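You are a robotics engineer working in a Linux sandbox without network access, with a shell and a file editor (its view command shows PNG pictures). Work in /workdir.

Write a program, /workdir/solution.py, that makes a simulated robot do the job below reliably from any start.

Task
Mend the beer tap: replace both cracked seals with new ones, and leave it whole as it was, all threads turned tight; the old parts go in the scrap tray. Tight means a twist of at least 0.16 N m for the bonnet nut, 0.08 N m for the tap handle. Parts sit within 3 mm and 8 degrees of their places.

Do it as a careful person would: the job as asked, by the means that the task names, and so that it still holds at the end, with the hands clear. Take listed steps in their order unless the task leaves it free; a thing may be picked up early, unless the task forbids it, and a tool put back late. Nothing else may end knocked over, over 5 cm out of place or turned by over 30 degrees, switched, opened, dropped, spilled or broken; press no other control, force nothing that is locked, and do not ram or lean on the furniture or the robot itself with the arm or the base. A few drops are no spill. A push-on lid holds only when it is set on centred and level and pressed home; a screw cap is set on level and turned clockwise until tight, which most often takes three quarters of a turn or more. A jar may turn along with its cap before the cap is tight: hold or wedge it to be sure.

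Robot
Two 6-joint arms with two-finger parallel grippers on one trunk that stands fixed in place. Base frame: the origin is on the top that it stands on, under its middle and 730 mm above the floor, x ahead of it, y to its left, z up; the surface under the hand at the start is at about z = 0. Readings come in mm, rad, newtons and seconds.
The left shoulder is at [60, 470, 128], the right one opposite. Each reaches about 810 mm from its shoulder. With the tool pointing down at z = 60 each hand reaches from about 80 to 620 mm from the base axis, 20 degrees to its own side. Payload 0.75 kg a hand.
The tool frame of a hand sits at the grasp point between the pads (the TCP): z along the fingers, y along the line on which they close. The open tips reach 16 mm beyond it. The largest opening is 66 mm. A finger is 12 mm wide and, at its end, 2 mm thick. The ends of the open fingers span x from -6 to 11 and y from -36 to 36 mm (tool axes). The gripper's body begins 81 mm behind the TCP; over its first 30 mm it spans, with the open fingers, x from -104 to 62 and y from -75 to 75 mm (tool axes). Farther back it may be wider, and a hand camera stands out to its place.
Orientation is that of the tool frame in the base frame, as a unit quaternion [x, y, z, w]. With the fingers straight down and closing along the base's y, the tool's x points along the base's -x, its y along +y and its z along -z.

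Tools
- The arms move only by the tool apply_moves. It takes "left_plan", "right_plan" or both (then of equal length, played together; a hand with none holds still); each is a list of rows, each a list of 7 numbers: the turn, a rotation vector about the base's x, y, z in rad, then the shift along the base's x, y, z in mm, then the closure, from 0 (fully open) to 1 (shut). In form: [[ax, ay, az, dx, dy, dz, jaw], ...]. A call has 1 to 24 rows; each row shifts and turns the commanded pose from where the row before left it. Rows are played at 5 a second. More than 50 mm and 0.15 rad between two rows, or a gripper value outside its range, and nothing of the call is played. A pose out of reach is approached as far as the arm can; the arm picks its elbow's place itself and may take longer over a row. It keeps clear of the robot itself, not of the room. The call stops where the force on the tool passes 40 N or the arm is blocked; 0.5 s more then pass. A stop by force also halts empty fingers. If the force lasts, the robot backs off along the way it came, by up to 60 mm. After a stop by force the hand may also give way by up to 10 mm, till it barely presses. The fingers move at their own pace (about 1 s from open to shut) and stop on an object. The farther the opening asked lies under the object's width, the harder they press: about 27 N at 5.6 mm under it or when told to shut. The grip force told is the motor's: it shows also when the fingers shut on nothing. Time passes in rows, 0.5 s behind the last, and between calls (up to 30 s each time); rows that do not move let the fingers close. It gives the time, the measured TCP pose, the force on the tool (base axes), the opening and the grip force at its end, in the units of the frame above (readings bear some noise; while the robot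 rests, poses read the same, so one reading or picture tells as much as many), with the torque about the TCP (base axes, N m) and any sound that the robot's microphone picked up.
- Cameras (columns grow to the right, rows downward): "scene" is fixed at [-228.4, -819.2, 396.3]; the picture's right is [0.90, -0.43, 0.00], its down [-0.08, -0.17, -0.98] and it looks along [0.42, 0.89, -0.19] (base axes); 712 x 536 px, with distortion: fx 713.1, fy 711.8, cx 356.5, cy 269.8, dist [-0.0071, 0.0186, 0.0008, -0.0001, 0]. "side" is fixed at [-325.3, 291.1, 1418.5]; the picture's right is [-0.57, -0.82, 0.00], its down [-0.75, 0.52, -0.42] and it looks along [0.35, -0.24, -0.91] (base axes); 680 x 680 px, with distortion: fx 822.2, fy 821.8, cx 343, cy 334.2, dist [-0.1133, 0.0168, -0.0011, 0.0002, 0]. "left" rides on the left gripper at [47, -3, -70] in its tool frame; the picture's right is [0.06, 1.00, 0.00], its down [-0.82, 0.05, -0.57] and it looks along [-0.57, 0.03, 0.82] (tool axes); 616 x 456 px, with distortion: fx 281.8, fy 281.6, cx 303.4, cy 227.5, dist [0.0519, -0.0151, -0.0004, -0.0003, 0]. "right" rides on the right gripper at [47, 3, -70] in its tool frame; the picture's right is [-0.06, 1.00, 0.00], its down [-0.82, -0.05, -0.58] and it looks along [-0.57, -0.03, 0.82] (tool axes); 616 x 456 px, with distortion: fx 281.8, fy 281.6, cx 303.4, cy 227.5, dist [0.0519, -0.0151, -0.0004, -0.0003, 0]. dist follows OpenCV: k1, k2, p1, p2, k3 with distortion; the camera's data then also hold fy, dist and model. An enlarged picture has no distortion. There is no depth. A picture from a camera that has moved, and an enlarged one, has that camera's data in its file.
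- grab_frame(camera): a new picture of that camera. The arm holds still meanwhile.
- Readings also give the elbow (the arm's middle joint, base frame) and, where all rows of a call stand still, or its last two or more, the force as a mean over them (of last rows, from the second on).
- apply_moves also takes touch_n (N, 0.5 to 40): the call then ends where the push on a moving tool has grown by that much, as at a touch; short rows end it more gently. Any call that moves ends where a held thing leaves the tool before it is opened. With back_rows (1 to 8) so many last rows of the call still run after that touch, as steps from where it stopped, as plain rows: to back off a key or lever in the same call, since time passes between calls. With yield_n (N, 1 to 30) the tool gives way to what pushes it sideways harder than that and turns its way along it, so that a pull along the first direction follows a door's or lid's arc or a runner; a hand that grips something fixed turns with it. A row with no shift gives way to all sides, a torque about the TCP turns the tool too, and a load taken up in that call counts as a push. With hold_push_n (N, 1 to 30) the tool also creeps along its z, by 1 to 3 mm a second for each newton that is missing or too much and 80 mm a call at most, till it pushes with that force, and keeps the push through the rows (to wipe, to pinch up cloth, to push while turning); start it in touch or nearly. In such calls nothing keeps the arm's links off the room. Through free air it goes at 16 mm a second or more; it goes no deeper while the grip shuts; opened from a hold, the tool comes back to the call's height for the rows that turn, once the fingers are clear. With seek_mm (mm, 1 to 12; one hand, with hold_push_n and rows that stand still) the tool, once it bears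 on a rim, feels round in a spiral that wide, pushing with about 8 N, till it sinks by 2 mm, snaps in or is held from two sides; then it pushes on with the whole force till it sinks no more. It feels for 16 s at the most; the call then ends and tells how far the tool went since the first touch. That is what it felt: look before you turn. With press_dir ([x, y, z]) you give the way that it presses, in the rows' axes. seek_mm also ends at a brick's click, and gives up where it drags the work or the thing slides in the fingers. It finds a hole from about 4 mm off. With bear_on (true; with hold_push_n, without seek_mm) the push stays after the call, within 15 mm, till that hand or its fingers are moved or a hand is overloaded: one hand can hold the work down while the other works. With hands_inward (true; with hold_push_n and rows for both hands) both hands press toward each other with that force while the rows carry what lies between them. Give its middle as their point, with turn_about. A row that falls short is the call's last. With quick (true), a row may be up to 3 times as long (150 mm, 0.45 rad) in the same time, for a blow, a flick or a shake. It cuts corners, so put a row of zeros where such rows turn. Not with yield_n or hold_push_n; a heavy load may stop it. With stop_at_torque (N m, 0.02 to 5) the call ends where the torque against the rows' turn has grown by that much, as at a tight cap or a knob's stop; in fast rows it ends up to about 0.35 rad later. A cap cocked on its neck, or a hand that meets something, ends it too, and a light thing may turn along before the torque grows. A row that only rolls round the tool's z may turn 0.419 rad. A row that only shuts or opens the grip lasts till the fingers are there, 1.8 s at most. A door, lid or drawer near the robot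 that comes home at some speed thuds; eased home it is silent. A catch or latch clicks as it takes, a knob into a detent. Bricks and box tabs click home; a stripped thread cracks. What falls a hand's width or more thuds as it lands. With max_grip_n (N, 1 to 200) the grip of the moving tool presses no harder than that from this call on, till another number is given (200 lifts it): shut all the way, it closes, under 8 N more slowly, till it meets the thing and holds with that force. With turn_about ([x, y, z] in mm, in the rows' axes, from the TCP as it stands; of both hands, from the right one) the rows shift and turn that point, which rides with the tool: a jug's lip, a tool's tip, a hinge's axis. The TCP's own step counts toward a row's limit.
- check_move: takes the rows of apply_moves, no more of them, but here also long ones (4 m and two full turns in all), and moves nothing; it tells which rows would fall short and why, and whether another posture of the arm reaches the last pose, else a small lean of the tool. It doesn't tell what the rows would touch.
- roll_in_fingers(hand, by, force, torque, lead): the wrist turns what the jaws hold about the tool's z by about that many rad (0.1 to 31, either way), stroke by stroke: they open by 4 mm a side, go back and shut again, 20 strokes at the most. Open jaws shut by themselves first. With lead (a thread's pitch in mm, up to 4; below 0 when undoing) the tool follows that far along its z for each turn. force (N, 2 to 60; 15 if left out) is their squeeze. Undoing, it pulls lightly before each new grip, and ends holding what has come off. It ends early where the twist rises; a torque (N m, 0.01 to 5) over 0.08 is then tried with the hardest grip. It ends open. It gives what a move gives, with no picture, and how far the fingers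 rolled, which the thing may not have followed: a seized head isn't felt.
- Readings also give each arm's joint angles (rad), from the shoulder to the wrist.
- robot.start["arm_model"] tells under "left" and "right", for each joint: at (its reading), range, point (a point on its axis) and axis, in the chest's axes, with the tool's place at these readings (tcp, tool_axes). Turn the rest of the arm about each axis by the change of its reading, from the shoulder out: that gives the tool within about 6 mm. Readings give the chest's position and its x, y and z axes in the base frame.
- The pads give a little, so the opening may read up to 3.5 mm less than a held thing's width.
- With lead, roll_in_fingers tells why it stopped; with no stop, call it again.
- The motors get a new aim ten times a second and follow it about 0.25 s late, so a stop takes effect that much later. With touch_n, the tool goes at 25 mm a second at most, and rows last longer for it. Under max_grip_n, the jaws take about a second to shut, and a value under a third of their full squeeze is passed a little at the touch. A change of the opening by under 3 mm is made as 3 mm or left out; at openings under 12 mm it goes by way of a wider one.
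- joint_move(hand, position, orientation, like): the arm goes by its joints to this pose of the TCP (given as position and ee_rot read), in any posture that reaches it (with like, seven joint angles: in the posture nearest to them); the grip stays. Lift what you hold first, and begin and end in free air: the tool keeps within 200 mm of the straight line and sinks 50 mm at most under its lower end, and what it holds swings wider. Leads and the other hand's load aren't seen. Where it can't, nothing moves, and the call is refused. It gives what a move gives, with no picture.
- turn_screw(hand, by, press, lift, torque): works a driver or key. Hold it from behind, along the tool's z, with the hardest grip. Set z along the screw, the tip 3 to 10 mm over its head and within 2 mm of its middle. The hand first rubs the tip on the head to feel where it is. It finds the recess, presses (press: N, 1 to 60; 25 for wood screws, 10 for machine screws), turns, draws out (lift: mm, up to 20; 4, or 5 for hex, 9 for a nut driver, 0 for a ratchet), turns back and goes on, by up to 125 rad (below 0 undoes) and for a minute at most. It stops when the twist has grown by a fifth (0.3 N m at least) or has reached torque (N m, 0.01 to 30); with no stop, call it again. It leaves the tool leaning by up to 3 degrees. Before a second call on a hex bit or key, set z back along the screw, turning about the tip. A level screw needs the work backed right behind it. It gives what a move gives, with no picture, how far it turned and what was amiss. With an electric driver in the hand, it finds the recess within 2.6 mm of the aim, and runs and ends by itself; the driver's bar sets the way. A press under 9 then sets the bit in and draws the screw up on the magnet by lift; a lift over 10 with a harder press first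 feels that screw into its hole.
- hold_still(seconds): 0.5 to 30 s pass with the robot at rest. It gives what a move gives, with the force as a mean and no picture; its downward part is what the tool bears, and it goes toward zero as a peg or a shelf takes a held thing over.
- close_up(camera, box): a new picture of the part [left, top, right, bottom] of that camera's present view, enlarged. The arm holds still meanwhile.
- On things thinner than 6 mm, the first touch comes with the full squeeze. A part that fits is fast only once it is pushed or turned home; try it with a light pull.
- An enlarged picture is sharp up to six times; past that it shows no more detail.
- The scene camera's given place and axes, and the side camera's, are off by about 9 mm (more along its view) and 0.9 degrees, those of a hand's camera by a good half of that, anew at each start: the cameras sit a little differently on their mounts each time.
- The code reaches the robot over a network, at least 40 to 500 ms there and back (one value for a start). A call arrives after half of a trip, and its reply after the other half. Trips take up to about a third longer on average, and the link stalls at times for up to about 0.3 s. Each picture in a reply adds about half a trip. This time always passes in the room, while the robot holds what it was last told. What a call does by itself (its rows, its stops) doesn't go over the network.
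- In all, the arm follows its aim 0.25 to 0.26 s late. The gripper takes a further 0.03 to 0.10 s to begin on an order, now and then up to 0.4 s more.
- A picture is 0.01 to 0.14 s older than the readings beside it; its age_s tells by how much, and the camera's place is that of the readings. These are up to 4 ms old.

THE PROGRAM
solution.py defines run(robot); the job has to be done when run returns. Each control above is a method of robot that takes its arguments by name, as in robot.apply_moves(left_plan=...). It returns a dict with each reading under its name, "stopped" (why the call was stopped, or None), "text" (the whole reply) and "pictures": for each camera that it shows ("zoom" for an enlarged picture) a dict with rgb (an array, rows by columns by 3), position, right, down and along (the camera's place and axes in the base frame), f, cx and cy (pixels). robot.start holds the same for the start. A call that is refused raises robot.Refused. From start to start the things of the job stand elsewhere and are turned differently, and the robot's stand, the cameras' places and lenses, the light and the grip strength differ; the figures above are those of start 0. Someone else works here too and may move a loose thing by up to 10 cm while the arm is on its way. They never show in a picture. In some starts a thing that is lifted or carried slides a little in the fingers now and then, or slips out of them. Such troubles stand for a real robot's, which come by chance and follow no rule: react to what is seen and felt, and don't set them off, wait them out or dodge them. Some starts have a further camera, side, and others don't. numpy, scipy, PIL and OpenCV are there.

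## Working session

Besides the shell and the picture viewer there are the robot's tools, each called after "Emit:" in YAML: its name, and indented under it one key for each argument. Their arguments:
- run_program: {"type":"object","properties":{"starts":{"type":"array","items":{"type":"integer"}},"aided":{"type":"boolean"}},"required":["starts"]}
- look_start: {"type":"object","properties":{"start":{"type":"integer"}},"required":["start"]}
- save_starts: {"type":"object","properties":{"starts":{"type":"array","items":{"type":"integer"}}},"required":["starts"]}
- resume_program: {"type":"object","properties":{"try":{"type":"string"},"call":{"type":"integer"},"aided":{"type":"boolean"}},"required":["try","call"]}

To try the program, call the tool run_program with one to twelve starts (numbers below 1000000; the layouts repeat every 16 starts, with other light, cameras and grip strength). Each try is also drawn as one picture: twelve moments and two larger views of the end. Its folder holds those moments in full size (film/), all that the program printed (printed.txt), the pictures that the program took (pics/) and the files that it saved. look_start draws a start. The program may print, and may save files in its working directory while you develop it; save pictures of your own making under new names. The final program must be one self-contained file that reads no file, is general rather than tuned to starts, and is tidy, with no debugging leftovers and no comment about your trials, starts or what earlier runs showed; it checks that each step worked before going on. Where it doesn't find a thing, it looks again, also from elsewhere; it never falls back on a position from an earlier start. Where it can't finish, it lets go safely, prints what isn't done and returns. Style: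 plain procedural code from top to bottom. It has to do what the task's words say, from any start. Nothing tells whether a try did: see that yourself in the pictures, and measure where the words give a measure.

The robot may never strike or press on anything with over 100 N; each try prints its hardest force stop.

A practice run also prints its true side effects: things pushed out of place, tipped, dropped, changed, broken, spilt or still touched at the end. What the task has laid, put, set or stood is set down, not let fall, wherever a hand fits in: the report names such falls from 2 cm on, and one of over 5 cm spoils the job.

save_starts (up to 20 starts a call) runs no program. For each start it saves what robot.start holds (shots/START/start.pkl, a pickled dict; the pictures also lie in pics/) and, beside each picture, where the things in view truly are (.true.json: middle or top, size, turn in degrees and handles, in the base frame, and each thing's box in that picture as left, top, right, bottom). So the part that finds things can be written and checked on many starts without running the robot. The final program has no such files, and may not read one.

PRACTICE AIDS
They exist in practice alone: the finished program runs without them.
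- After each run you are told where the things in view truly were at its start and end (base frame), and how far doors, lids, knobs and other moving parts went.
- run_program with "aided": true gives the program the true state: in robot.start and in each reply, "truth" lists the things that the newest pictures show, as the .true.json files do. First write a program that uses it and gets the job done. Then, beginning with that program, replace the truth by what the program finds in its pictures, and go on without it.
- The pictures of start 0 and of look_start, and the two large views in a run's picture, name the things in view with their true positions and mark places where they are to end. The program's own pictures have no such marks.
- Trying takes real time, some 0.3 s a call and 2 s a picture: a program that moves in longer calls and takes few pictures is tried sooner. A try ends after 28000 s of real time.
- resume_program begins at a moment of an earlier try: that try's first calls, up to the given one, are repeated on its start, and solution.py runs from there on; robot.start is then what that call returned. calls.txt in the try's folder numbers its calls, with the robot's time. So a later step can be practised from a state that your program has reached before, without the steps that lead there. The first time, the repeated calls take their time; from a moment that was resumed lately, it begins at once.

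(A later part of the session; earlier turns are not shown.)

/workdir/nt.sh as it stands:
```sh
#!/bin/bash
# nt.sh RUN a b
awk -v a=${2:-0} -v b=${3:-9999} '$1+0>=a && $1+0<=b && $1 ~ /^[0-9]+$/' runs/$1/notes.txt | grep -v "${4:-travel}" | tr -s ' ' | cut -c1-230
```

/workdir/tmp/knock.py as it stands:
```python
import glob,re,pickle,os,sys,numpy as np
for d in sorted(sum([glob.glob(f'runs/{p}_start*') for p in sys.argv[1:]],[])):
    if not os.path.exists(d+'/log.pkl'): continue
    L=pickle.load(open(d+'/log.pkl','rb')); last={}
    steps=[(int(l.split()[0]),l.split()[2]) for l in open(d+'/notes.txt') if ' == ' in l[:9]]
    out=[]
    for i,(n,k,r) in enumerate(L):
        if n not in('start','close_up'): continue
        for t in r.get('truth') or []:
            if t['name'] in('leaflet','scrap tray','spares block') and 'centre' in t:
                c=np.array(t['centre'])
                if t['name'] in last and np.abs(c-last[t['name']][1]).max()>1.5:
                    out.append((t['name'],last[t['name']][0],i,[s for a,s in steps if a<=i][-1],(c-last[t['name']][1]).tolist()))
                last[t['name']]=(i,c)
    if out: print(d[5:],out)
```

View /workdir/tmp/m.png

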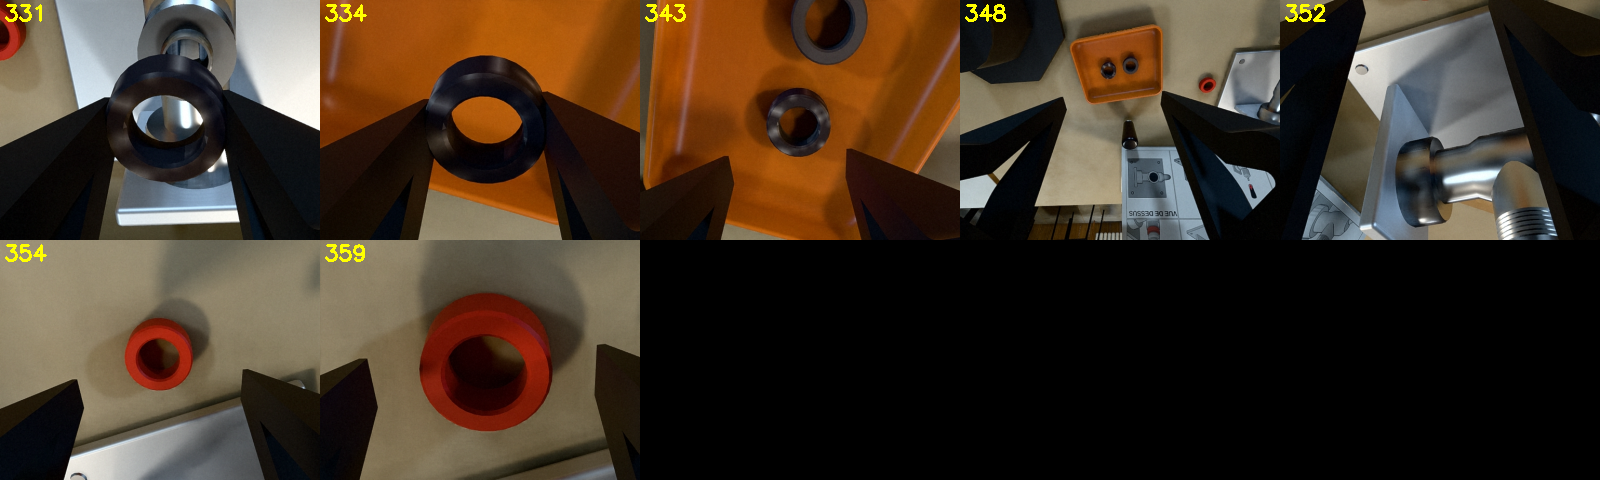

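Emit:
run_program:
  starts: [207,200,209,203,158,159,160,161,162,164,165,166]
  aided: true

```text
start 207: the program ran to its end; ended at 1157 s after 691 calls; force stops 0; side effects: none; picture: runs/091_start207/film.png
truly, at the start (base frame, mm): new seal middle [218.0, 147.0, 5.0], turned 113.0 degrees; tap lever middle [175.0, 50.0, 109.0], turned -90.0 degrees; new seal middle [136.0, 98.0, 11.0], turned -112.0 degrees; bonnet nut middle [175.0, 50.0, 103.0], turned -90.0 degrees; tap handle middle [175.0, 50.0, 175.0], turned -90.0 degrees; tap scrap top [201.0, -168.0, 4.0], turned -80.0 degrees; leaflet middle [452.0, 132.0, 133.0], turned -82.0 degrees; spares block middle [247.0, 243.0, 8.0], turned -81.0 degrees; narrow segment middle [213.0, -743.0, 13.0], turned -98.0 degrees
truly, at the end (base frame, mm): new seal middle [174.0, 50.0, 113.0], turned 50.0 degrees; tap lever middle [174.0, 50.0, 109.0], turned -90.0 degrees; new seal middle [175.0, 50.0, 93.0], turned -112.0 degrees; bonnet nut middle [175.0, 50.0, 103.0], turned 113.0 degrees; tap handle middle [174.0, 50.0, 175.0], turned 82.0 degrees; cracked seal middle [201.0, -198.0, 9.0], turned -169.0 degrees; cracked seal middle [192.0, -153.0, 9.0], turned 5.0 degrees; tap scrap top [201.0, -168.0, 4.0], turned -80.0 degrees; spares block middle [247.0, 243.0, 8.0], turned -81.0 degrees; scrap tray middle [201.0, -168.0, 13.0], turned -80.0 degrees; leaflet middle [452.0, 132.0, 133.0], turned -82.0 degrees; narrow segment middle [213.0, -743.0, 13.0], turned -98.0 degrees; narrow segment middle [108.0, -747.0, 13.0], turned -79.0 degrees
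done 691

start 200: the program ran to its end; ended at 1120 s after 644 calls; force stops 0; side effects: none; picture: runs/091_start200/film.png
truly, at the start (base frame, mm): new seal middle [192.0, 105.0, 5.0], turned 74.0 degrees; tap lever middle [125.0, 0.0, 109.0], turned -90.0 degrees; new seal middle [110.0, 286.0, 11.0], turned -175.0 degrees; bonnet nut middle [125.0, 0.0, 103.0], turned -90.0 degrees; tap handle middle [125.0, 0.0, 175.0], turned -90.0 degrees; tap scrap top [284.0, -213.0, 4.0], turned -95.0 degrees; leaflet middle [351.0, 96.0, 133.0], turned -97.0 degrees; spares block middle [89.0, 218.0, 8.0], turned -84.0 degrees; scrap tray middle [284.0, -213.0, 13.0], turned -95.0 degrees
truly, at the end (base frame, mm): new seal middle [126.0, -1.0, 93.0], turned 159.0 degrees; tap lever middle [126.0, 0.0, 109.0], turned -89.0 degrees; new seal middle [125.0, 0.0, 113.0], turned -54.0 degrees; bonnet nut middle [125.0, 0.0, 103.0], turned 116.0 degrees; tap handle middle [126.0, 0.0, 175.0], turned 76.0 degrees; cracked seal middle [293.0, -194.0, 9.0], turned -65.0 degrees; cracked seal middle [279.0, -232.0, 9.0], turned -92.0 degrees; tap scrap top [284.0, -213.0, 4.0], turned -95.0 degrees; scrap tray middle [284.0, -213.0, 13.0], turned -95.0 degrees; spares block middle [88.0, 218.0, 8.0], turned -83.0 degrees; leaflet middle [361.0, 92.0, 133.0], turned -95.0 degrees
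done 644

start 209: the program ran to its end; ended at 1038 s after 650 calls; force stops 0; side effects: none; picture: runs/091_start209/film.png
truly, at the start (base frame, mm): new seal middle [215.0, 105.0, 5.0], turned 67.0 degrees; tap lever middle [125.0, 0.0, 109.0], turned -90.0 degrees; new seal middle [203.0, -21.0, 13.0], turned -179.0 degrees; bonnet nut middle [125.0, 0.0, 103.0], turned -90.0 degrees; tap handle middle [125.0, 0.0, 175.0], turned -90.0 degrees; tap scrap top [190.0, -241.0, 4.0], turned -59.0 degrees; leaflet middle [411.0, 43.0, 133.0], turned -89.0 degrees; spares block middle [201.0, 243.0, 8.0], turned -68.0 degrees; scrap tray middle [190.0, -241.0, 13.0], turned -59.0 degrees
truly, at the end (base frame, mm): new seal middle [124.0, -1.0, 93.0], turned 157.0 degrees; tap lever middle [125.0, 0.0, 109.0], turned -91.0 degrees; new seal middle [125.0, 0.0, 113.0], turned 164.0 degrees; bonnet nut middle [125.0, 0.0, 103.0], turned 84.0 degrees; tap handle middle [125.0, 0.0, 175.0], turned 63.0 degrees; cracked seal middle [208.0, -252.0, 9.0], turned -88.0 degrees; cracked seal middle [180.0, -226.0, 9.0], turned -93.0 degrees; tap scrap top [190.0, -241.0, 4.0], turned -59.0 degrees; spares block middle [201.0, 243.0, 8.0], turned -68.0 degrees; scrap tray middle [190.0, -241.0, 13.0], turned -59.0 degrees; leaflet middle [413.0, 44.0, 133.0], turned -88.0 degrees
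done 650

start 203: the program ran to its end; ended at 1172 s after 736 calls; force stops 0; side effects: none; picture: runs/091_start203/film.png
truly, at the start (base frame, mm): new seal middle [213.0, 148.0, 5.0], turned 74.0 degrees; tap lever middle [175.0, 50.0, 109.0], turned -90.0 degrees; new seal middle [285.0, 82.0, 5.0], turned -149.0 degrees; bonnet nut middle [175.0, 50.0, 103.0], turned -90.0 degrees; tap handle middle [175.0, 50.0, 175.0], turned -90.0 degrees; tap scrap top [136.0, -222.0, 4.0], turned -96.0 degrees; leaflet middle [418.0, 45.0, 133.0], turned -90.0 degrees; spares block middle [108.0, 143.0, 8.0], turned -126.0 degrees; narrow segment middle [213.0, -743.0, 13.0], turned -98.0 degrees; scrap tray middle [136.0, -222.0, 13.0], turned -96.0 degrees
truly, at the end (base frame, mm): new seal middle [176.0, 51.0, 113.0], turned 40.0 degrees; tap lever middle [175.0, 50.0, 109.0], turned -89.0 degrees; new seal middle [175.0, 49.0, 93.0], turned -158.0 degrees; bonnet nut middle [175.0, 50.0, 103.0], turned 107.0 degrees; tap handle middle [175.0, 50.0, 175.0], turned 64.0 degrees; cracked seal middle [118.0, -242.0, 9.0], turned -71.0 degrees; tap scrap top [136.0, -222.0, 4.0], turned -96.0 degrees; scrap tray middle [136.0, -222.0, 13.0], turned -96.0 degrees; spares block middle [108.0, 143.0, 8.0], turned -126.0 degrees; leaflet middle [418.0, 45.0, 133.0], turned -90.0 degrees; narrow segment middle [213.0, -743.0, 13.0], turned -98.0 degrees; narrow segment middle [108.0, -747.0, 13.0], turned -79.0 degrees
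done 736

start 158: the program ran to its end; ended at 1253 s after 757 calls; force stops 0; side effects: none; picture: runs/091_start158/film.png
truly, at the start (base frame, mm): new seal middle [255.0, 259.0, 5.0], turned -88.0 degrees; tap lever middle [175.0, -50.0, 109.0], turned -90.0 degrees; new seal middle [227.0, 92.0, 5.0], turned -49.0 degrees; bonnet nut middle [175.0, -50.0, 103.0], turned -90.0 degrees; tap handle middle [175.0, -50.0, 175.0], turned -90.0 degrees; tap scrap top [193.0, -288.0, 4.0], turned -109.0 degrees; leaflet middle [399.0, -127.0, 133.0], turned -88.0 degrees; spares block middle [116.0, 138.0, 8.0], turned -86.0 degrees; scrap tray middle [193.0, -288.0, 13.0], turned -109.0 degrees
truly, at the end (base frame, mm): new seal middle [174.0, -50.0, 113.0], turned 4.0 degrees; tap lever middle [174.0, -50.0, 109.0], turned -92.0 degrees; new seal middle [175.0, -50.0, 93.0], turned 40.0 degrees; bonnet nut middle [175.0, -50.0, 103.0], turned 116.0 degrees; tap handle middle [174.0, -50.0, 175.0], turned 79.0 degrees; cracked seal middle [171.0, -302.0, 9.0], turned -84.0 degrees; cracked seal middle [199.0, -269.0, 9.0], turned -109.0 degrees; tap scrap top [193.0, -288.0, 4.0], turned -109.0 degrees; scrap tray middle [193.0, -288.0, 13.0], turned -109.0 degrees; leaflet middle [399.0, -127.0, 133.0], turned -88.0 degrees; spares block middle [116.0, 138.0, 8.0], turned -86.0 degrees
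done 757

start 159: the program ran to its end; ended at 1096 s after 690 calls; force stops 0; side effects: none; picture: runs/091_start159/film.png
truly, at the start (base frame, mm): new seal middle [218.0, 147.0, 5.0], turned 113.0 degrees; tap lever middle [175.0, 50.0, 109.0], turned -90.0 degrees; new seal middle [136.0, 98.0, 11.0], turned -112.0 degrees; bonnet nut middle [175.0, 50.0, 103.0], turned -90.0 degrees; tap handle middle [175.0, 50.0, 175.0], turned -90.0 degrees; tap scrap top [201.0, -168.0, 4.0], turned -80.0 degrees; leaflet middle [452.0, 132.0, 133.0], turned -82.0 degrees; spares block middle [247.0, 243.0, 8.0], turned -81.0 degrees; narrow segment middle [213.0, -743.0, 13.0], turned -98.0 degrees
truly, at the end (base frame, mm): new seal middle [175.0, 51.0, 93.0], turned 112.0 degrees; tap lever middle [175.0, 50.0, 109.0], turned -91.0 degrees; new seal middle [175.0, 50.0, 113.0], turned -153.0 degrees; bonnet nut middle [175.0, 50.0, 103.0], turned 122.0 degrees; tap handle middle [175.0, 51.0, 175.0], turned 77.0 degrees; cracked seal middle [211.0, -184.0, 9.0], turned -138.0 degrees; cracked seal middle [191.0, -153.0, 9.0], turned -2.0 degrees; tap scrap top [201.0, -168.0, 4.0], turned -80.0 degrees; spares block middle [247.0, 243.0, 8.0], turned -81.0 degrees; scrap tray middle [201.0, -168.0, 13.0], turned -80.0 degrees; leaflet middle [452.0, 132.0, 133.0], turned -82.0 degrees
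done 690

start 160: the program ran to its end; ended at 1127 s after 676 calls; force stops 0; side effects: none; picture: runs/091_start160/film.png
truly, at the start (base frame, mm): new seal middle [105.0, 112.0, 5.0], turned 77.0 degrees; tap lever middle [125.0, -50.0, 109.0], turned -90.0 degrees; new seal middle [159.0, -115.0, 11.0], turned -80.0 degrees; bonnet nut middle [125.0, -50.0, 103.0], turned -90.0 degrees; tap handle middle [125.0, -50.0, 175.0], turned -90.0 degrees; tap scrap top [77.0, -318.0, 4.0], turned -82.0 degrees; scrap tray middle [77.0, -318.0, 13.0], turned -82.0 degrees; spares block middle [196.0, 199.0, 8.0], turned -78.0 degrees
truly, at the end (base frame, mm): new seal middle [126.0, -50.0, 93.0], turned 156.0 degrees; tap lever middle [125.0, -50.0, 109.0], turned -91.0 degrees; new seal middle [126.0, -50.0, 113.0], turned -147.0 degrees; bonnet nut middle [125.0, -50.0, 103.0], turned 120.0 degrees; tap handle middle [125.0, -50.0, 175.0], turned 70.0 degrees; cracked seal middle [76.0, -342.0, 9.0], turned -5.0 degrees; cracked seal middle [74.0, -302.0, 9.0], turned -89.0 degrees; tap scrap top [77.0, -318.0, 4.0], turned -82.0 degrees; scrap tray middle [77.0, -318.0, 13.0], turned -82.0 degrees; spares block middle [196.0, 199.0, 8.0], turned -78.0 degrees; leaflet middle [359.0, 35.0, 133.0], turned -89.0 degrees
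done 676

start 161: the program ran to its end; ended at 1227 s after 670 calls; force stops 0; side effects: none; picture: runs/091_start161/film.png
truly, at the start (base frame, mm): new seal middle [215.0, 105.0, 5.0], turned 67.0 degrees; tap lever middle [125.0, 0.0, 109.0], turned -90.0 degrees; new seal middle [203.0, -21.0, 13.0], turned -179.0 degrees; bonnet nut middle [125.0, 0.0, 103.0], turned -90.0 degrees; tap handle middle [125.0, 0.0, 175.0], turned -90.0 degrees; tap scrap top [190.0, -241.0, 4.0], turned -59.0 degrees; leaflet middle [411.0, 43.0, 133.0], turned -89.0 degrees; scrap tray middle [190.0, -241.0, 13.0], turned -59.0 degrees; spares block middle [201.0, 243.0, 8.0], turned -68.0 degrees
truly, at the end (base frame, mm): new seal middle [125.0, -1.0, 93.0], turned 157.0 degrees; tap lever middle [126.0, -1.0, 109.0], turned -91.0 degrees; new seal middle [126.0, 0.0, 113.0], turned 173.0 degrees; bonnet nut middle [125.0, 0.0, 103.0], turned 103.0 degrees; tap handle middle [126.0, -1.0, 175.0], turned 67.0 degrees; cracked seal middle [209.0, -252.0, 9.0], turned -61.0 degrees; cracked seal middle [177.0, -227.0, 9.0], turned -89.0 degrees; tap scrap top [190.0, -241.0, 4.0], turned -59.0 degrees; spares block middle [201.0, 243.0, 8.0], turned -68.0 degrees; scrap tray middle [190.0, -241.0, 13.0], turned -59.0 degrees; leaflet middle [419.0, 42.0, 133.0], turned -88.0 degrees
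done 670

start 162: the program ran to its end; ended at 1089 s after 645 calls; force stops 0; side effects: none; picture: runs/091_start162/film.png
truly, at the start (base frame, mm): new seal middle [190.0, -140.0, 5.0], turned 76.0 degrees; tap lever middle [175.0, -50.0, 109.0], turned -90.0 degrees; new seal middle [192.0, 269.0, 5.0], turned -61.0 degrees; bonnet nut middle [175.0, -50.0, 103.0], turned -90.0 degrees; tap handle middle [175.0, -50.0, 175.0], turned -90.0 degrees; tap scrap top [149.0, -290.0, 4.0], turned -84.0 degrees; leaflet middle [439.0, -93.0, 133.0], turned -94.0 degrees; scrap tray middle [149.0, -290.0, 13.0], turned -84.0 degrees; spares block middle [193.0, 100.0, 8.0], turned -55.0 degrees
truly, at the end (base frame, mm): new seal middle [174.0, -51.0, 93.0], turned 7.0 degrees; tap lever middle [174.0, -50.0, 109.0], turned -89.0 degrees; new seal middle [175.0, -50.0, 113.0], turned 14.0 degrees; bonnet nut middle [175.0, -50.0, 103.0], turned 112.0 degrees; tap handle middle [174.0, -50.0, 175.0], turned 75.0 degrees; cracked seal middle [152.0, -309.0, 9.0], turned -155.0 degrees; cracked seal middle [148.0, -273.0, 9.0], turned -88.0 degrees; tap scrap top [149.0, -290.0, 4.0], turned -84.0 degrees; scrap tray middle [149.0, -290.0, 13.0], turned -84.0 degrees; spares block middle [193.0, 100.0, 8.0], turned -55.0 degrees; leaflet middle [439.0, -93.0, 133.0], turned -94.0 degrees
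done 645

start 164: the program ran to its end; ended at 1226 s after 743 calls; force stops 0; side effects: none; picture: runs/091_start164/film.png
truly, at the start (base frame, mm): new seal middle [279.0, 222.0, 5.0], turned -170.0 degrees; tap lever middle [175.0, -50.0, 109.0], turned -90.0 degrees; new seal middle [255.0, 141.0, 5.0], turned -134.0 degrees; bonnet nut middle [175.0, -50.0, 103.0], turned -90.0 degrees; tap handle middle [175.0, -50.0, 175.0], turned -90.0 degrees; tap scrap top [128.0, -266.0, 4.0], turned -89.0 degrees; leaflet middle [409.0, -106.0, 133.0], turned -88.0 degrees; scrap tray middle [128.0, -266.0, 13.0], turned -89.0 degrees
truly, at the end (base frame, mm): new seal middle [176.0, -49.0, 113.0], turned -67.0 degrees; tap lever middle [176.0, -50.0, 109.0], turned -89.0 degrees; new seal middle [175.0, -50.0, 93.0], turned -15.0 degrees; bonnet nut middle [175.0, -50.0, 103.0], turned 164.0 degrees; tap handle middle [176.0, -50.0, 175.0], turned 77.0 degrees; cracked seal middle [132.0, -281.0, 9.0], turned -158.0 degrees; cracked seal middle [131.0, -246.0, 9.0], turned -94.0 degrees; tap scrap top [128.0, -266.0, 4.0], turned -89.0 degrees; scrap tray middle [128.0, -266.0, 13.0], turned -89.0 degrees; spares block middle [174.0, 163.0, 8.0], turned -92.0 degrees; leaflet middle [409.0, -106.0, 133.0], turned -88.0 degrees
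done 743
491  bonnet nut isn't where it was

start 165: the program ran to its end; ended at 1074 s after 670 calls; force stops 0; side effects: none; picture: runs/091_start165/film.png
truly, at the start (base frame, mm): new seal middle [271.0, 112.0, 5.0], turned -19.0 degrees; tap lever middle [225.0, 0.0, 109.0], turned -90.0 degrees; new seal middle [298.0, 213.0, 5.0], turned 154.0 degrees; bonnet nut middle [225.0, 0.0, 103.0], turned -90.0 degrees; tap handle middle [225.0, 0.0, 175.0], turned -90.0 degrees; tap scrap top [134.0, -193.0, 4.0], turned -110.0 degrees; leaflet middle [479.0, 95.0, 133.0], turned -97.0 degrees; scrap tray middle [134.0, -193.0, 13.0], turned -110.0 degrees; spares block middle [157.0, 235.0, 8.0], turned -96.0 degrees
truly, at the end (base frame, mm): new seal middle [225.0, 0.0, 93.0], turned -51.0 degrees; tap lever middle [224.0, -1.0, 109.0], turned -92.0 degrees; new seal middle [225.0, 0.0, 113.0], turned 147.0 degrees; bonnet nut middle [225.0, 0.0, 103.0], turned 97.0 degrees; tap handle middle [225.0, -1.0, 175.0], turned 74.0 degrees; cracked seal middle [127.0, -210.0, 9.0], turned -31.0 degrees; cracked seal middle [140.0, -174.0, 9.0], turned -83.0 degrees; tap scrap top [134.0, -193.0, 4.0], turned -110.0 degrees; spares block middle [157.0, 235.0, 8.0], turned -96.0 degrees; scrap tray middle [134.0, -193.0, 13.0], turned -110.0 degrees; leaflet middle [479.0, 95.0, 133.0], turned -97.0 degrees
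done 670

start 166: the program ran to its end; ended at 1689 s after 1039 calls; force stops 0; side effects: none; picture: runs/091_start166/film.png
truly, at the start (base frame, mm): new seal middle [304.0, 284.0, 5.0], turned -72.0 degrees; tap lever middle [275.0, -50.0, 109.0], turned -90.0 degrees; new seal middle [174.0, 6.0, 5.0], turned -10.0 degrees; bonnet nut middle [275.0, -50.0, 103.0], turned -90.0 degrees; tap handle middle [275.0, -50.0, 175.0], turned -90.0 degrees; tap scrap top [292.0, -284.0, 4.0], turned -63.0 degrees; spares block middle [190.0, 137.0, 8.0], turned -55.0 degrees; scrap tray middle [292.0, -284.0, 13.0], turned -63.0 degrees; leaflet middle [535.0, -81.0, 133.0], turned -76.0 degrees
truly, at the end (base frame, mm): new seal middle [275.0, -50.0, 111.0], turned -69.0 degrees; tap lever middle [275.0, -51.0, 108.0], turned -90.0 degrees; new seal middle [317.0, -157.0, 5.0], turned 144.0 degrees; bonnet nut middle [275.0, -50.0, 103.0], turned 118.0 degrees; tap handle middle [275.0, -51.0, 173.0], turned -27.0 degrees; cracked seal middle [308.0, -292.0, 9.0], turned -118.0 degrees; cracked seal middle [280.0, -266.0, 9.0], turned -93.0 degrees; tap scrap top [292.0, -284.0, 4.0], turned -63.0 degrees; scrap tray middle [292.0, -284.0, 13.0], turned -63.0 degrees; spares block middle [190.0, 137.0, 8.0], turned -55.0 degrees; leaflet middle [535.0, -81.0, 133.0], turned -76.0 degrees
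done 1039
662  bonnet nut doesn't go down into its place
```

```bash
cd /workdir; ./py tmp/knock.py 091; ./nt.sh 091_start166 0 2000 zzz | grep "==\|TRUTH\|TROUBLE\|askew\|FIND\|CENTRE" | sed -n '14,70p' | cut -c1-190
```

```text
091_start161 [('leaflet', 423, 442, '9', [8.0, -1.0, 0.0])]
091_start200 [('leaflet', 294, 298, '6', [10.0, -4.0, 0.0])]
091_start209 [('leaflet', 414, 432, '9', [2.0, 1.0, 0.0])]
260 == 6 scrap the lower cracked seal
270 askew lower cracked seal [71.4 41.3 39.7 0.0 0.0 38.8 0.0 0.0 0.0] [-0.1 -0.8 0.0] 0.18
304 TRUTH [(w seal,304,284,5,-72,0),( lever,236,359,170,-175,19),(w seal,174,6,5,-10,0),(et nut,351,-169,20,-109,0),(handle,220,-168,35,-159,0),(d seal,308,-292,9,-118,0),(d seal,280,-266,9,
304 == 7 fit the lower new seal
346 askew lower new seal [61.7 34.2 31.2 28.6 24.0 34.7 33.3 0.0 0.0] [0.3 0.0 -0.4] 0.07
346 CENTRE 89.88 [1.0 -0.0 0.0]
360 askew lower new seal [57.3 25.9 29.5 31.2 28.7 27.5 33.0 33.7 21.9] [-0.2 0.1 -0.0] 0.10
360 TRUTH [(w seal,304,284,5,-72,0),( lever,236,359,170,-175,19),(w seal,275,-50,93,5,0),(et nut,351,-169,20,-109,0),(handle,220,-168,35,-159,0)]
360 == 8 put the lever back
369 askew lower new seal [95.0 0.0 0.0 0.0 0.0 0.0 0.0 0.0 0.0] [-0.0 0.1 0.0] 0.31
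451 TRUTH [(w seal,304,284,5,-72,0),( lever,275,-50,108,-84,1),(w seal,317,-157,5,144,0),(et nut,351,-169,20,-109,0),(handle,220,-168,35,-159,0)]
451 == 9 fit the upper new seal
522 TRUTH [(w seal,275,-47,111,23,3),( lever,275,-48,107,-87,3),(w seal,317,-157,5,144,0),(et nut,351,-169,20,-109,0),(handle,220,-168,35,-159,0)]
522 == 10 screw the bonnet nut tight
662 TROUBLE the bonnet nut doesn't go down into its place
679 FIND upper new seal
903 TRUTH [(w seal,275,-49,111,-67,1),( lever,275,-49,108,-91,1),(w seal,317,-157,5,144,0),(et nut,275,-50,103,118,0),(handle,220,-168,35,-159,0)]
903 == 11 screw the tap handle tight
987 askew tap handle [49.6 30.0 56.0 59.8 42.0 21.0 33.6 29.5 26.7] [0.3 2.0 0.0] 1.87
987 TRUTH [(w seal,275,-48,111,-69,2),( lever,276,-49,108,-90,2),(w seal,317,-157,5,144,0),(et nut,275,-50,103,118,0),(handle,275,-47,173,-27,2)]
987 == 12 stand the tap handle upright
987 CENTRE -0.12 [0.1 1.0 0.0]
1008 askew tap handle [77.7 44.6 59.0 79.1 76.2 46.3 27.3 25.2 21.9] [0.1 1.8 0.3] 1.31
1008 CENTRE -0.12 [-0.1 1.0 0.0]
1023 askew tap handle [73.6 37.2 26.9 27.7 36.3 50.4 69.2 76.2 69.2] [-0.2 -1.7 -0.1] 1.34
1023 CENTRE -0.12 [-0.1 -1.0 0.0]
1036 askew tap handle [76.0 42.3 30.1 27.7 46.8 51.6 69.2 69.8 50.7] [0.3 -0.6 0.3] 0.44
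1036 TRUTH [(w seal,275,-50,111,-69,0),( lever,275,-51,108,-90,0),(w seal,317,-157,5,144,0),(et nut,275,-50,103,118,0),(handle,275,-51,173,-27,0)]
```

```bash
cd /workdir && ./nt.sh 091_start166 360 452 zzz | cut -c1-130; cat fs.py
```

```text
360 askew lower new seal [57.3 25.9 29.5 31.2 28.7 27.5 33.0 33.7 21.9] [-0.2 0.1 -0.0] 0.10
360 TRUTH [(w seal,304,284,5,-72,0),( lever,236,359,170,-175,19),(w seal,275,-50,93,5,0),(et nut,351,-169,20,-109,0),(handle,220,-
360 == 8 put the lever back
360 travel right [230.0 -360.0 200.0] via [131.6 200.0] merit 0.00
361 travel left [274.8 -47.5 180.4] via [195.4 195.4] merit 0.00
363 ERR lever [1.2 0.1 -1.7] tool [-0.8 -1.2 1.5]
363 settled 0 [-0.2 0.1 1.7] lag [0.1 -0.2 -0.9] [-0.8 0.0 0.1] elbow 0.93 [-0.5 -0.0 0.2]
365 in hand 0.62 7 [-12.5 0.2 35.0] [-0.2 -24.7 0.0]
367 tap left 0.95 188 0 [-0.5 -0.1 0.4] [0.2 -0.1 -0.1]
369 askew lower new seal [95.0 0.0 0.0 0.0 0.0 0.0 0.0 0.0 0.0] [-0.0 0.1 0.0] 0.31
376 ERR lever [0.3 -0.1 -0.7] tool [-0.2 -0.3 0.7]
376 settled 6 [-0.3 0.1 1.7] lag [-0.9 1.6 10.6] [-1.9 -0.9 0.1] elbow 1.00 [-0.0 -0.1 -0.2]
376 down 31 [0.3 -0.1 29.3] 0.00
377 down 28 [0.4 0.1 27.7] -0.80
378 down 25 [-0.1 0.3 24.1] -0.10
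379 down 22 [-0.1 1.1 19.7] -0.60
380 down 19 [0.1 0.7 19.4] -1.60
381 down 16 [0.6 -0.3 19.4] 2.10
382 down 13 [0.7 -0.9 19.6] 2.90
383 down 10 [0.7 -1.4 19.6] 4.80
384 down 10 [-0.1 -0.1 19.6] 0.70
385 down 7 [0.6 -1.6 19.8] 4.70
386 down 7 [0.5 -1.8 19.7] 5.80
389 in hand 0.67 7 [-19.0 0.1 30.8] [-0.3 -29.9 0.0]
389 travel left [274.8 -51.8 179.7] via [195.2 179.7] merit 0.00
391 ERR lever [0.2 5.5 -0.6] tool [-5.1 -0.1 -2.2]
391 settled 0 [-0.1 0.5 -2.4] lag [-0.9 1.8 9.2] [-1.9 -0.7 0.2] elbow 1.04 [0.1 0.2 0.2]
393 in hand 0.68 7 [-19.3 0.3 31.6] [-0.5 -29.6 0.0]
395 tap left 0.88 109 0 [0.5 0.5 0.4] [-0.1 -0.4 0.4]
401 ERR lever [0.5 6.7 -1.7] tool [-6.6 -0.4 -1.8]
401 settled 5 [0.3 0.3 0.7] lag [-0.1 -0.2 -1.1] [-0.8 -0.1 0.2] elbow 1.07 [-0.1 0.2 0.3]
401 down 31 [-0.3 -0.3 30.3] 0.00
402 down 28 [-0.4 -0.3 27.5] 0.50
403 down 25 [-0.4 -0.4 25.8] -0.40
404 down 22 [-0.3 -1.1 24.5] 2.30
405 down 19 [-0.0 -2.1 23.2] 2.70
406 down 16 [-0.4 -1.3 18.1] -0.20
407 down 13 [-0.0 -1.3 15.6] 0.50
408 down 10 [2.2 -2.0 14.3] 3.40
409 down 10 [4.7 -1.6 14.3] 2.80
410 down 7 [7.3 -1.7 13.7] 4.60
411 down 7 [8.3 -0.9 13.0] 6.10
414 in hand 0.90 7 [-7.3 -0.0 35.7] [0.2 -10.2 0.0]
414 travel left [275.0 -51.6 180.0] via [181.5 180.0] merit 0.00
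417 ERR lever [1.4 1.9 1.2] tool [-1.6 -1.4 -1.5]
417 settled 1 [-1.4 0.4 0.8] lag [-1.1 0.8 14.0] [-2.0 -0.5 -0.1] elbow 0.42 [-0.7 -0.1 -0.2]
419 in hand 0.79 7 [-7.1 -0.1 35.3] [0.1 -10.6 0.0]
421 tap left 0.93 270 0 [-1.2 -0.6 -0.9] [0.1 1.2 -1.1]
428 ERR lever [-0.2 0.5 0.4] tool [-0.4 0.2 -0.4]
428 settled 6 [-0.5 -0.4 0.6] lag [-0.6 1.0 10.6] [-2.1 -0.5 -0.1] elbow 0.59 [0.1 0.0 -0.0]
428 down 31 [0.5 0.4 30.4] 0.00
429 down 28 [0.2 0.4 28.2] -2.00
430 down 25 [0.2 0.7 22.8] 0.20
431 down 22 [0.4 0.4 21.2] -0.40
432 down 19 [0.3 0.8 16.8] -1.10
433 down 16 [0.4 1.6 12.3] -1.30
434 down 13 [0.4 1.0 10.5] -1.90
435 down 10 [0.2 1.5 7.8] -1.30
436 down 7 [0.2 0.5 5.6] -1.30
437 down 4 [0.2 0.5 5.5] 1.80
438 down 1 [0.3 0.5 5.3] 2.00
439 down -2 [0.5 0.5 2.0] 0.40
440 down -3.50 [0.5 -0.1 0.4] 1.10
441 down -5.00 [0.5 -0.1 0.2] -0.90
442 down -6.50 [0.6 0.0 -0.8] 1.00
443 down -8.00 [0.7 0.0 -2.1] 2.90
444 down -9.50 [0.6 -0.0 -2.2] 2.00
445 down -11.00 [0.7 -0.4 -2.1] 3.20
449 tap left 0.89 344 0 [-0.1 -0.1 -0.5] [0.1 -0.2 0.0]
451 part lever 0.67 [-0.1 0.3 -0.6] [0.1 0.1 -0.0]
451 TRUTH [(w seal,304,284,5,-72,0),( lever,275,-50,108,-84,1),(w seal,317,-157,5,144,0),(et nut,351,-169,20,-109,0),(handle,220,-
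451 == 9 fit the upper new seal
451 ready? left 12.33
451 TAKE left upper new seal
452 grip 12.03 [0.0 16.0 -0.0 -0.0]
452 travel left [308.2 284.8 52.5] via [199.4 52.5] merit 0.00
"""fs.py run:a:b ... -> contact sheet of overlays"""
import sys,glob,cv2
from refit import sheet
ims=[]
for s in sys.argv[1:]:
    d,a,b=s.split(':')
    for f in sorted(glob.glob(f'runs/{d}/fit_*.jpg')):
        if int(a)<=int(f.split('_')[-2])<=int(b):
            im=cv2.imread(f); cv2.putText(im,d[4:],(5,25),0,.8,(0,255,255),2); ims.append(im)
sheet(ims); print(len(ims))
```

```bash
cd /workdir && ./nt.sh 091_start200 282 300 zzz | cut -c1-150; echo; ./nt.sh 091_start161 410 445 zzz | cut -c1-150; grep -n "def make_leaflet" -A45 src/b_things.py
```

```text
286 pinch 21.40 21.40 1.73 -1.93
291 pinch 21.40 24.10 13.87 -2.23
291 gap 24.10
294 in hand 0.82 1 [2.7 0.1 17.8] [-0.0 0.3 0.0]
294 HOLD OVER right lower cracked seal [291.9 -194.7 25.5] 3.69 [0.0 -0.0 0.0 30.0]
294 travel right [291.9 -194.7 70.5] via [136.8 130.5] merit 0.00
298 in hand 0.94 1 [2.7 0.1 17.8] [-0.0 0.6 0.0]
299 settled 0 [1.1 0.4 2.0] lag [-0.8 0.6 0.4] [0.3 -0.5 0.2] elbow 1.79 [-0.4 -0.4 0.2]
299 down 8 [-1.1 -0.4 6.0] 0.00
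300 down 5 [-0.5 -0.8 4.2] -1.20

410 tap left 0.79 114 0 [0.7 0.1 -0.0] [-0.0 -0.6 0.0]
412 loose upper new seal 0.88 [202.7 -20.7 8.2] 1 8
412 grip 17.85 [-0.0 24.0 0.0 0.0]
412 travel left [211.4 -20.7 59.4] via [63.3 59.4] merit 0.00
415 tap left 0.72 107 0 [-0.5 -0.2 0.8] [-0.0 -0.1 -0.2]
417 loose upper new seal 0.85 [202.6 -20.6 8.1] 1 8
421 settled 1 [0.4 -1.9 -1.6] lag [2.4 -1.2 -5.4] [-0.7 0.2 0.2] elbow 0.89 [0.4 0.1 -0.2]
423 part upper new seal 0.63 [-0.3 -0.1 -1.0] [-0.1 0.5 0.0]
434 settled 10 [-0.4 0.1 -0.5] lag [3.5 -2.6 -10.3] [-0.6 0.0 -0.0] elbow 0.88 [0.3 -0.2 -0.2]
439 pinch 21.40 22.70 4.97 0.11
439 gap 22.70
442 in hand 0.81 35 [0.7 0.3 20.8] [-0.1 -28.1 0.0]
442 travel left [135.4 2.8 182.4] via [192.1 192.1] merit 0.00
445 ERR upper new seal [-0.4 -2.3 -1.8] tool [-0.5 -2.3 1.7]
445 settled 1 [-0.7 1.5 2.5] lag [2.3 -0.8 5.4] [-1.6 -0.1 0.0] elbow 0.85 [-0.9 -0.3 0.1]
138:def make_leaflet():
139-    """Its frame: at the middle of its lower edge, x into its face, z up along the face."""
140-    return make("leaflet", NOWHERE, blocks=[[(0, -212, 0), (120, 212, 330)]])
141-
142-
143-def make_robot():
144-    """The camera mast on its round stand, and the feet of the arms."""
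145-    stand = [(0, 0, NO, NO), (50, 0, GREY, GREY), (50, 42, NO, NO), (0, 42, NO, NO)]
146-    mast = [[(-36, -36, 42), (36, 36, 62)], [(-29, -29, 42), (29, 29, 110)], [(-150, -22, 42), (15, 22, 500)]]
147-    foot = np.array([[(-45, -104, 0), (165, 104, 14)], [(0, -70, 0), (120, 70, 160)], [(-150, -55, 0), (0, 55, 85)]])
148-    return make("robot", frame(), [(stand, frame())], [*mast, *(foot + 470 * Y), *(foot - 470 * Y)])
149-
150-
151-def make_gripper(pose):
152-    return make("gripper", pose, blocks=[[(-31, -56, -80), (31, 56, 16)], [(-112, -78, -260), (72, 78, -70)]])
153-
154-
155-def finger_edges(gap):
156-    """The edges of both fingers that a hand's own camera sees, in the tool frame."""
157-    edges = []
158-    for side in (-1, 1):
159-        near, far, outer, heel, far_heel = (np.array([[7.4, -0.07, 16.05], [-1.96, -0.04, 15.8], [7.86, 1.66, 16], [13.8, 14.9, -14],
160-                                                      [-12.82, 2.96, -14]]) + Y * gap / 2) * [1, side, 1]
161-        edges += [line(near + 0.1 * (far - near), far + 0.1 * (near - far), Z, DARK, 16), line(outer + 0.04 * (heel - outer), heel, X, DARK, 30),
162-                  line(far + 0.04 * (far_heel - far), far_heel, -side * Y, DARK, 30)]
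163-    return np.vstack(edges)
164-
165-
166-def finger_points(gap, side):
167-    """Points on one finger's surface, from its tip to near its root, in the tool frame."""
168-    sections = np.array([[16, -2, 8, 0, 2], [-14, -13.5, 14, 0, 15], [-45, -31, 29, 0, 23], [-62, -28, 26, 0, 23]])
169-    points = []
170-    for z in (16, 10, 3, -5, -14, -24, -34, -45, -62):
171-        x0, x1, y0, y1 = (np.interp(-z, -sections[:, 0], column) for column in sections.T[1:])
172-        points += [(x, side * (gap / 2 + y), z) for x in (x0, (x0 + x1) / 2, x1) for y in (y0, y1)]
173-    return np.array(points)
174-
175-
176-def gripper_points(gap):
177-    """Points on the fingers, the rail, both cameras and the wrist, in the tool frame."""
178-    def lattice(xs, ys, zs):
179-        return np.array([(x, y, z) for x in xs for y in ys for z in zs], float)
180-    return np.vstack([finger_points(gap, 1), finger_points(gap, -1),
181-                      lattice((-33, 0, 33), (-78, -52, -26, 26, 52, 78), (-80, -112)), lattice((45, 72), (-12, 12), (-70, -96)),
182-                      lattice((-55, -82, -108), (-22, 0, 22), (-92, -150)), lattice((-40, 40), (-40, 40), (-150, -200))])
183-
```

```bash
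cd /workdir && python fs.py 091_start166:245:259 091_start166:365:451; ./nt.sh 091_start166 236 260 zzz | cut -c1-130
```

```text
15
236 travel right [270.0 -282.5 185.0] via [50.8 185.0] merit 0.00
239 tray [0.0 0.0 0.0]
239 TRUTH [(w seal,304,284,5,-72,0),( lever,274,-51,110,-92,1),(w seal,174,6,5,-10,0),(et nut,351,-169,20,-109,0),(handle,220,-168
239 == 4 lay a new seal ready
239 right costs [np.float64(6.496419308889253), inf] [np.False_, np.False_]
239 TRUTH [(w seal,304,284,5,-72,0),( lever,274,-51,110,-92,1),(w seal,174,6,5,-10,0),(et nut,351,-169,20,-109,0),(handle,220,-168
239 == 5 draw the lever out
239 TAKE left lever
240 grip 5.40 [-24.0 0.1 0.0 89.9]
240 travel right [230.0 -360.0 200.0] via [176.8 200.0] merit 0.00
241 travel left [274.9 -49.3 178.5] via [198.0 178.5] merit 0.00
244 tap left 0.80 323 0 [2.3 0.2 2.2] [0.2 -1.6 0.3]
246 part lever 0.89 [-0.3 -0.3 -1.1] [0.4 0.5 -0.0]
249 settled 0 [0.3 -0.2 -3.4] lag [0.2 -0.1 -2.4] [-0.4 -0.0 -0.0] elbow 0.98 [-0.9 -0.0 -0.1]
251 tap left 0.83 271 0 [-0.2 -0.4 0.0] [-0.1 -0.2 0.1]
253 part lever 0.75 [0.1 -0.2 -0.3] [-0.1 -0.0 0.0]
254 settled 0 [0.1 -0.2 1.2] lag [0.2 -0.2 -1.7] [-0.6 0.0 0.0] elbow 1.03 [-0.3 0.1 0.1]
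256 gap 7.00
259 in hand 0.64 7 [-12.2 -0.1 34.9] [-0.0 -24.2 0.0]
259 travel left [230.0 360.0 200.0] via [181.4 200.0] merit -0.79
260 TRUTH [(w seal,304,284,5,-72,0),( lever,275,-50,157,-87,2),(w seal,174,6,5,-10,0),(et nut,351,-169,20,-109,0),(handle,220,-168
260 == 6 scrap the lower cracked seal
```

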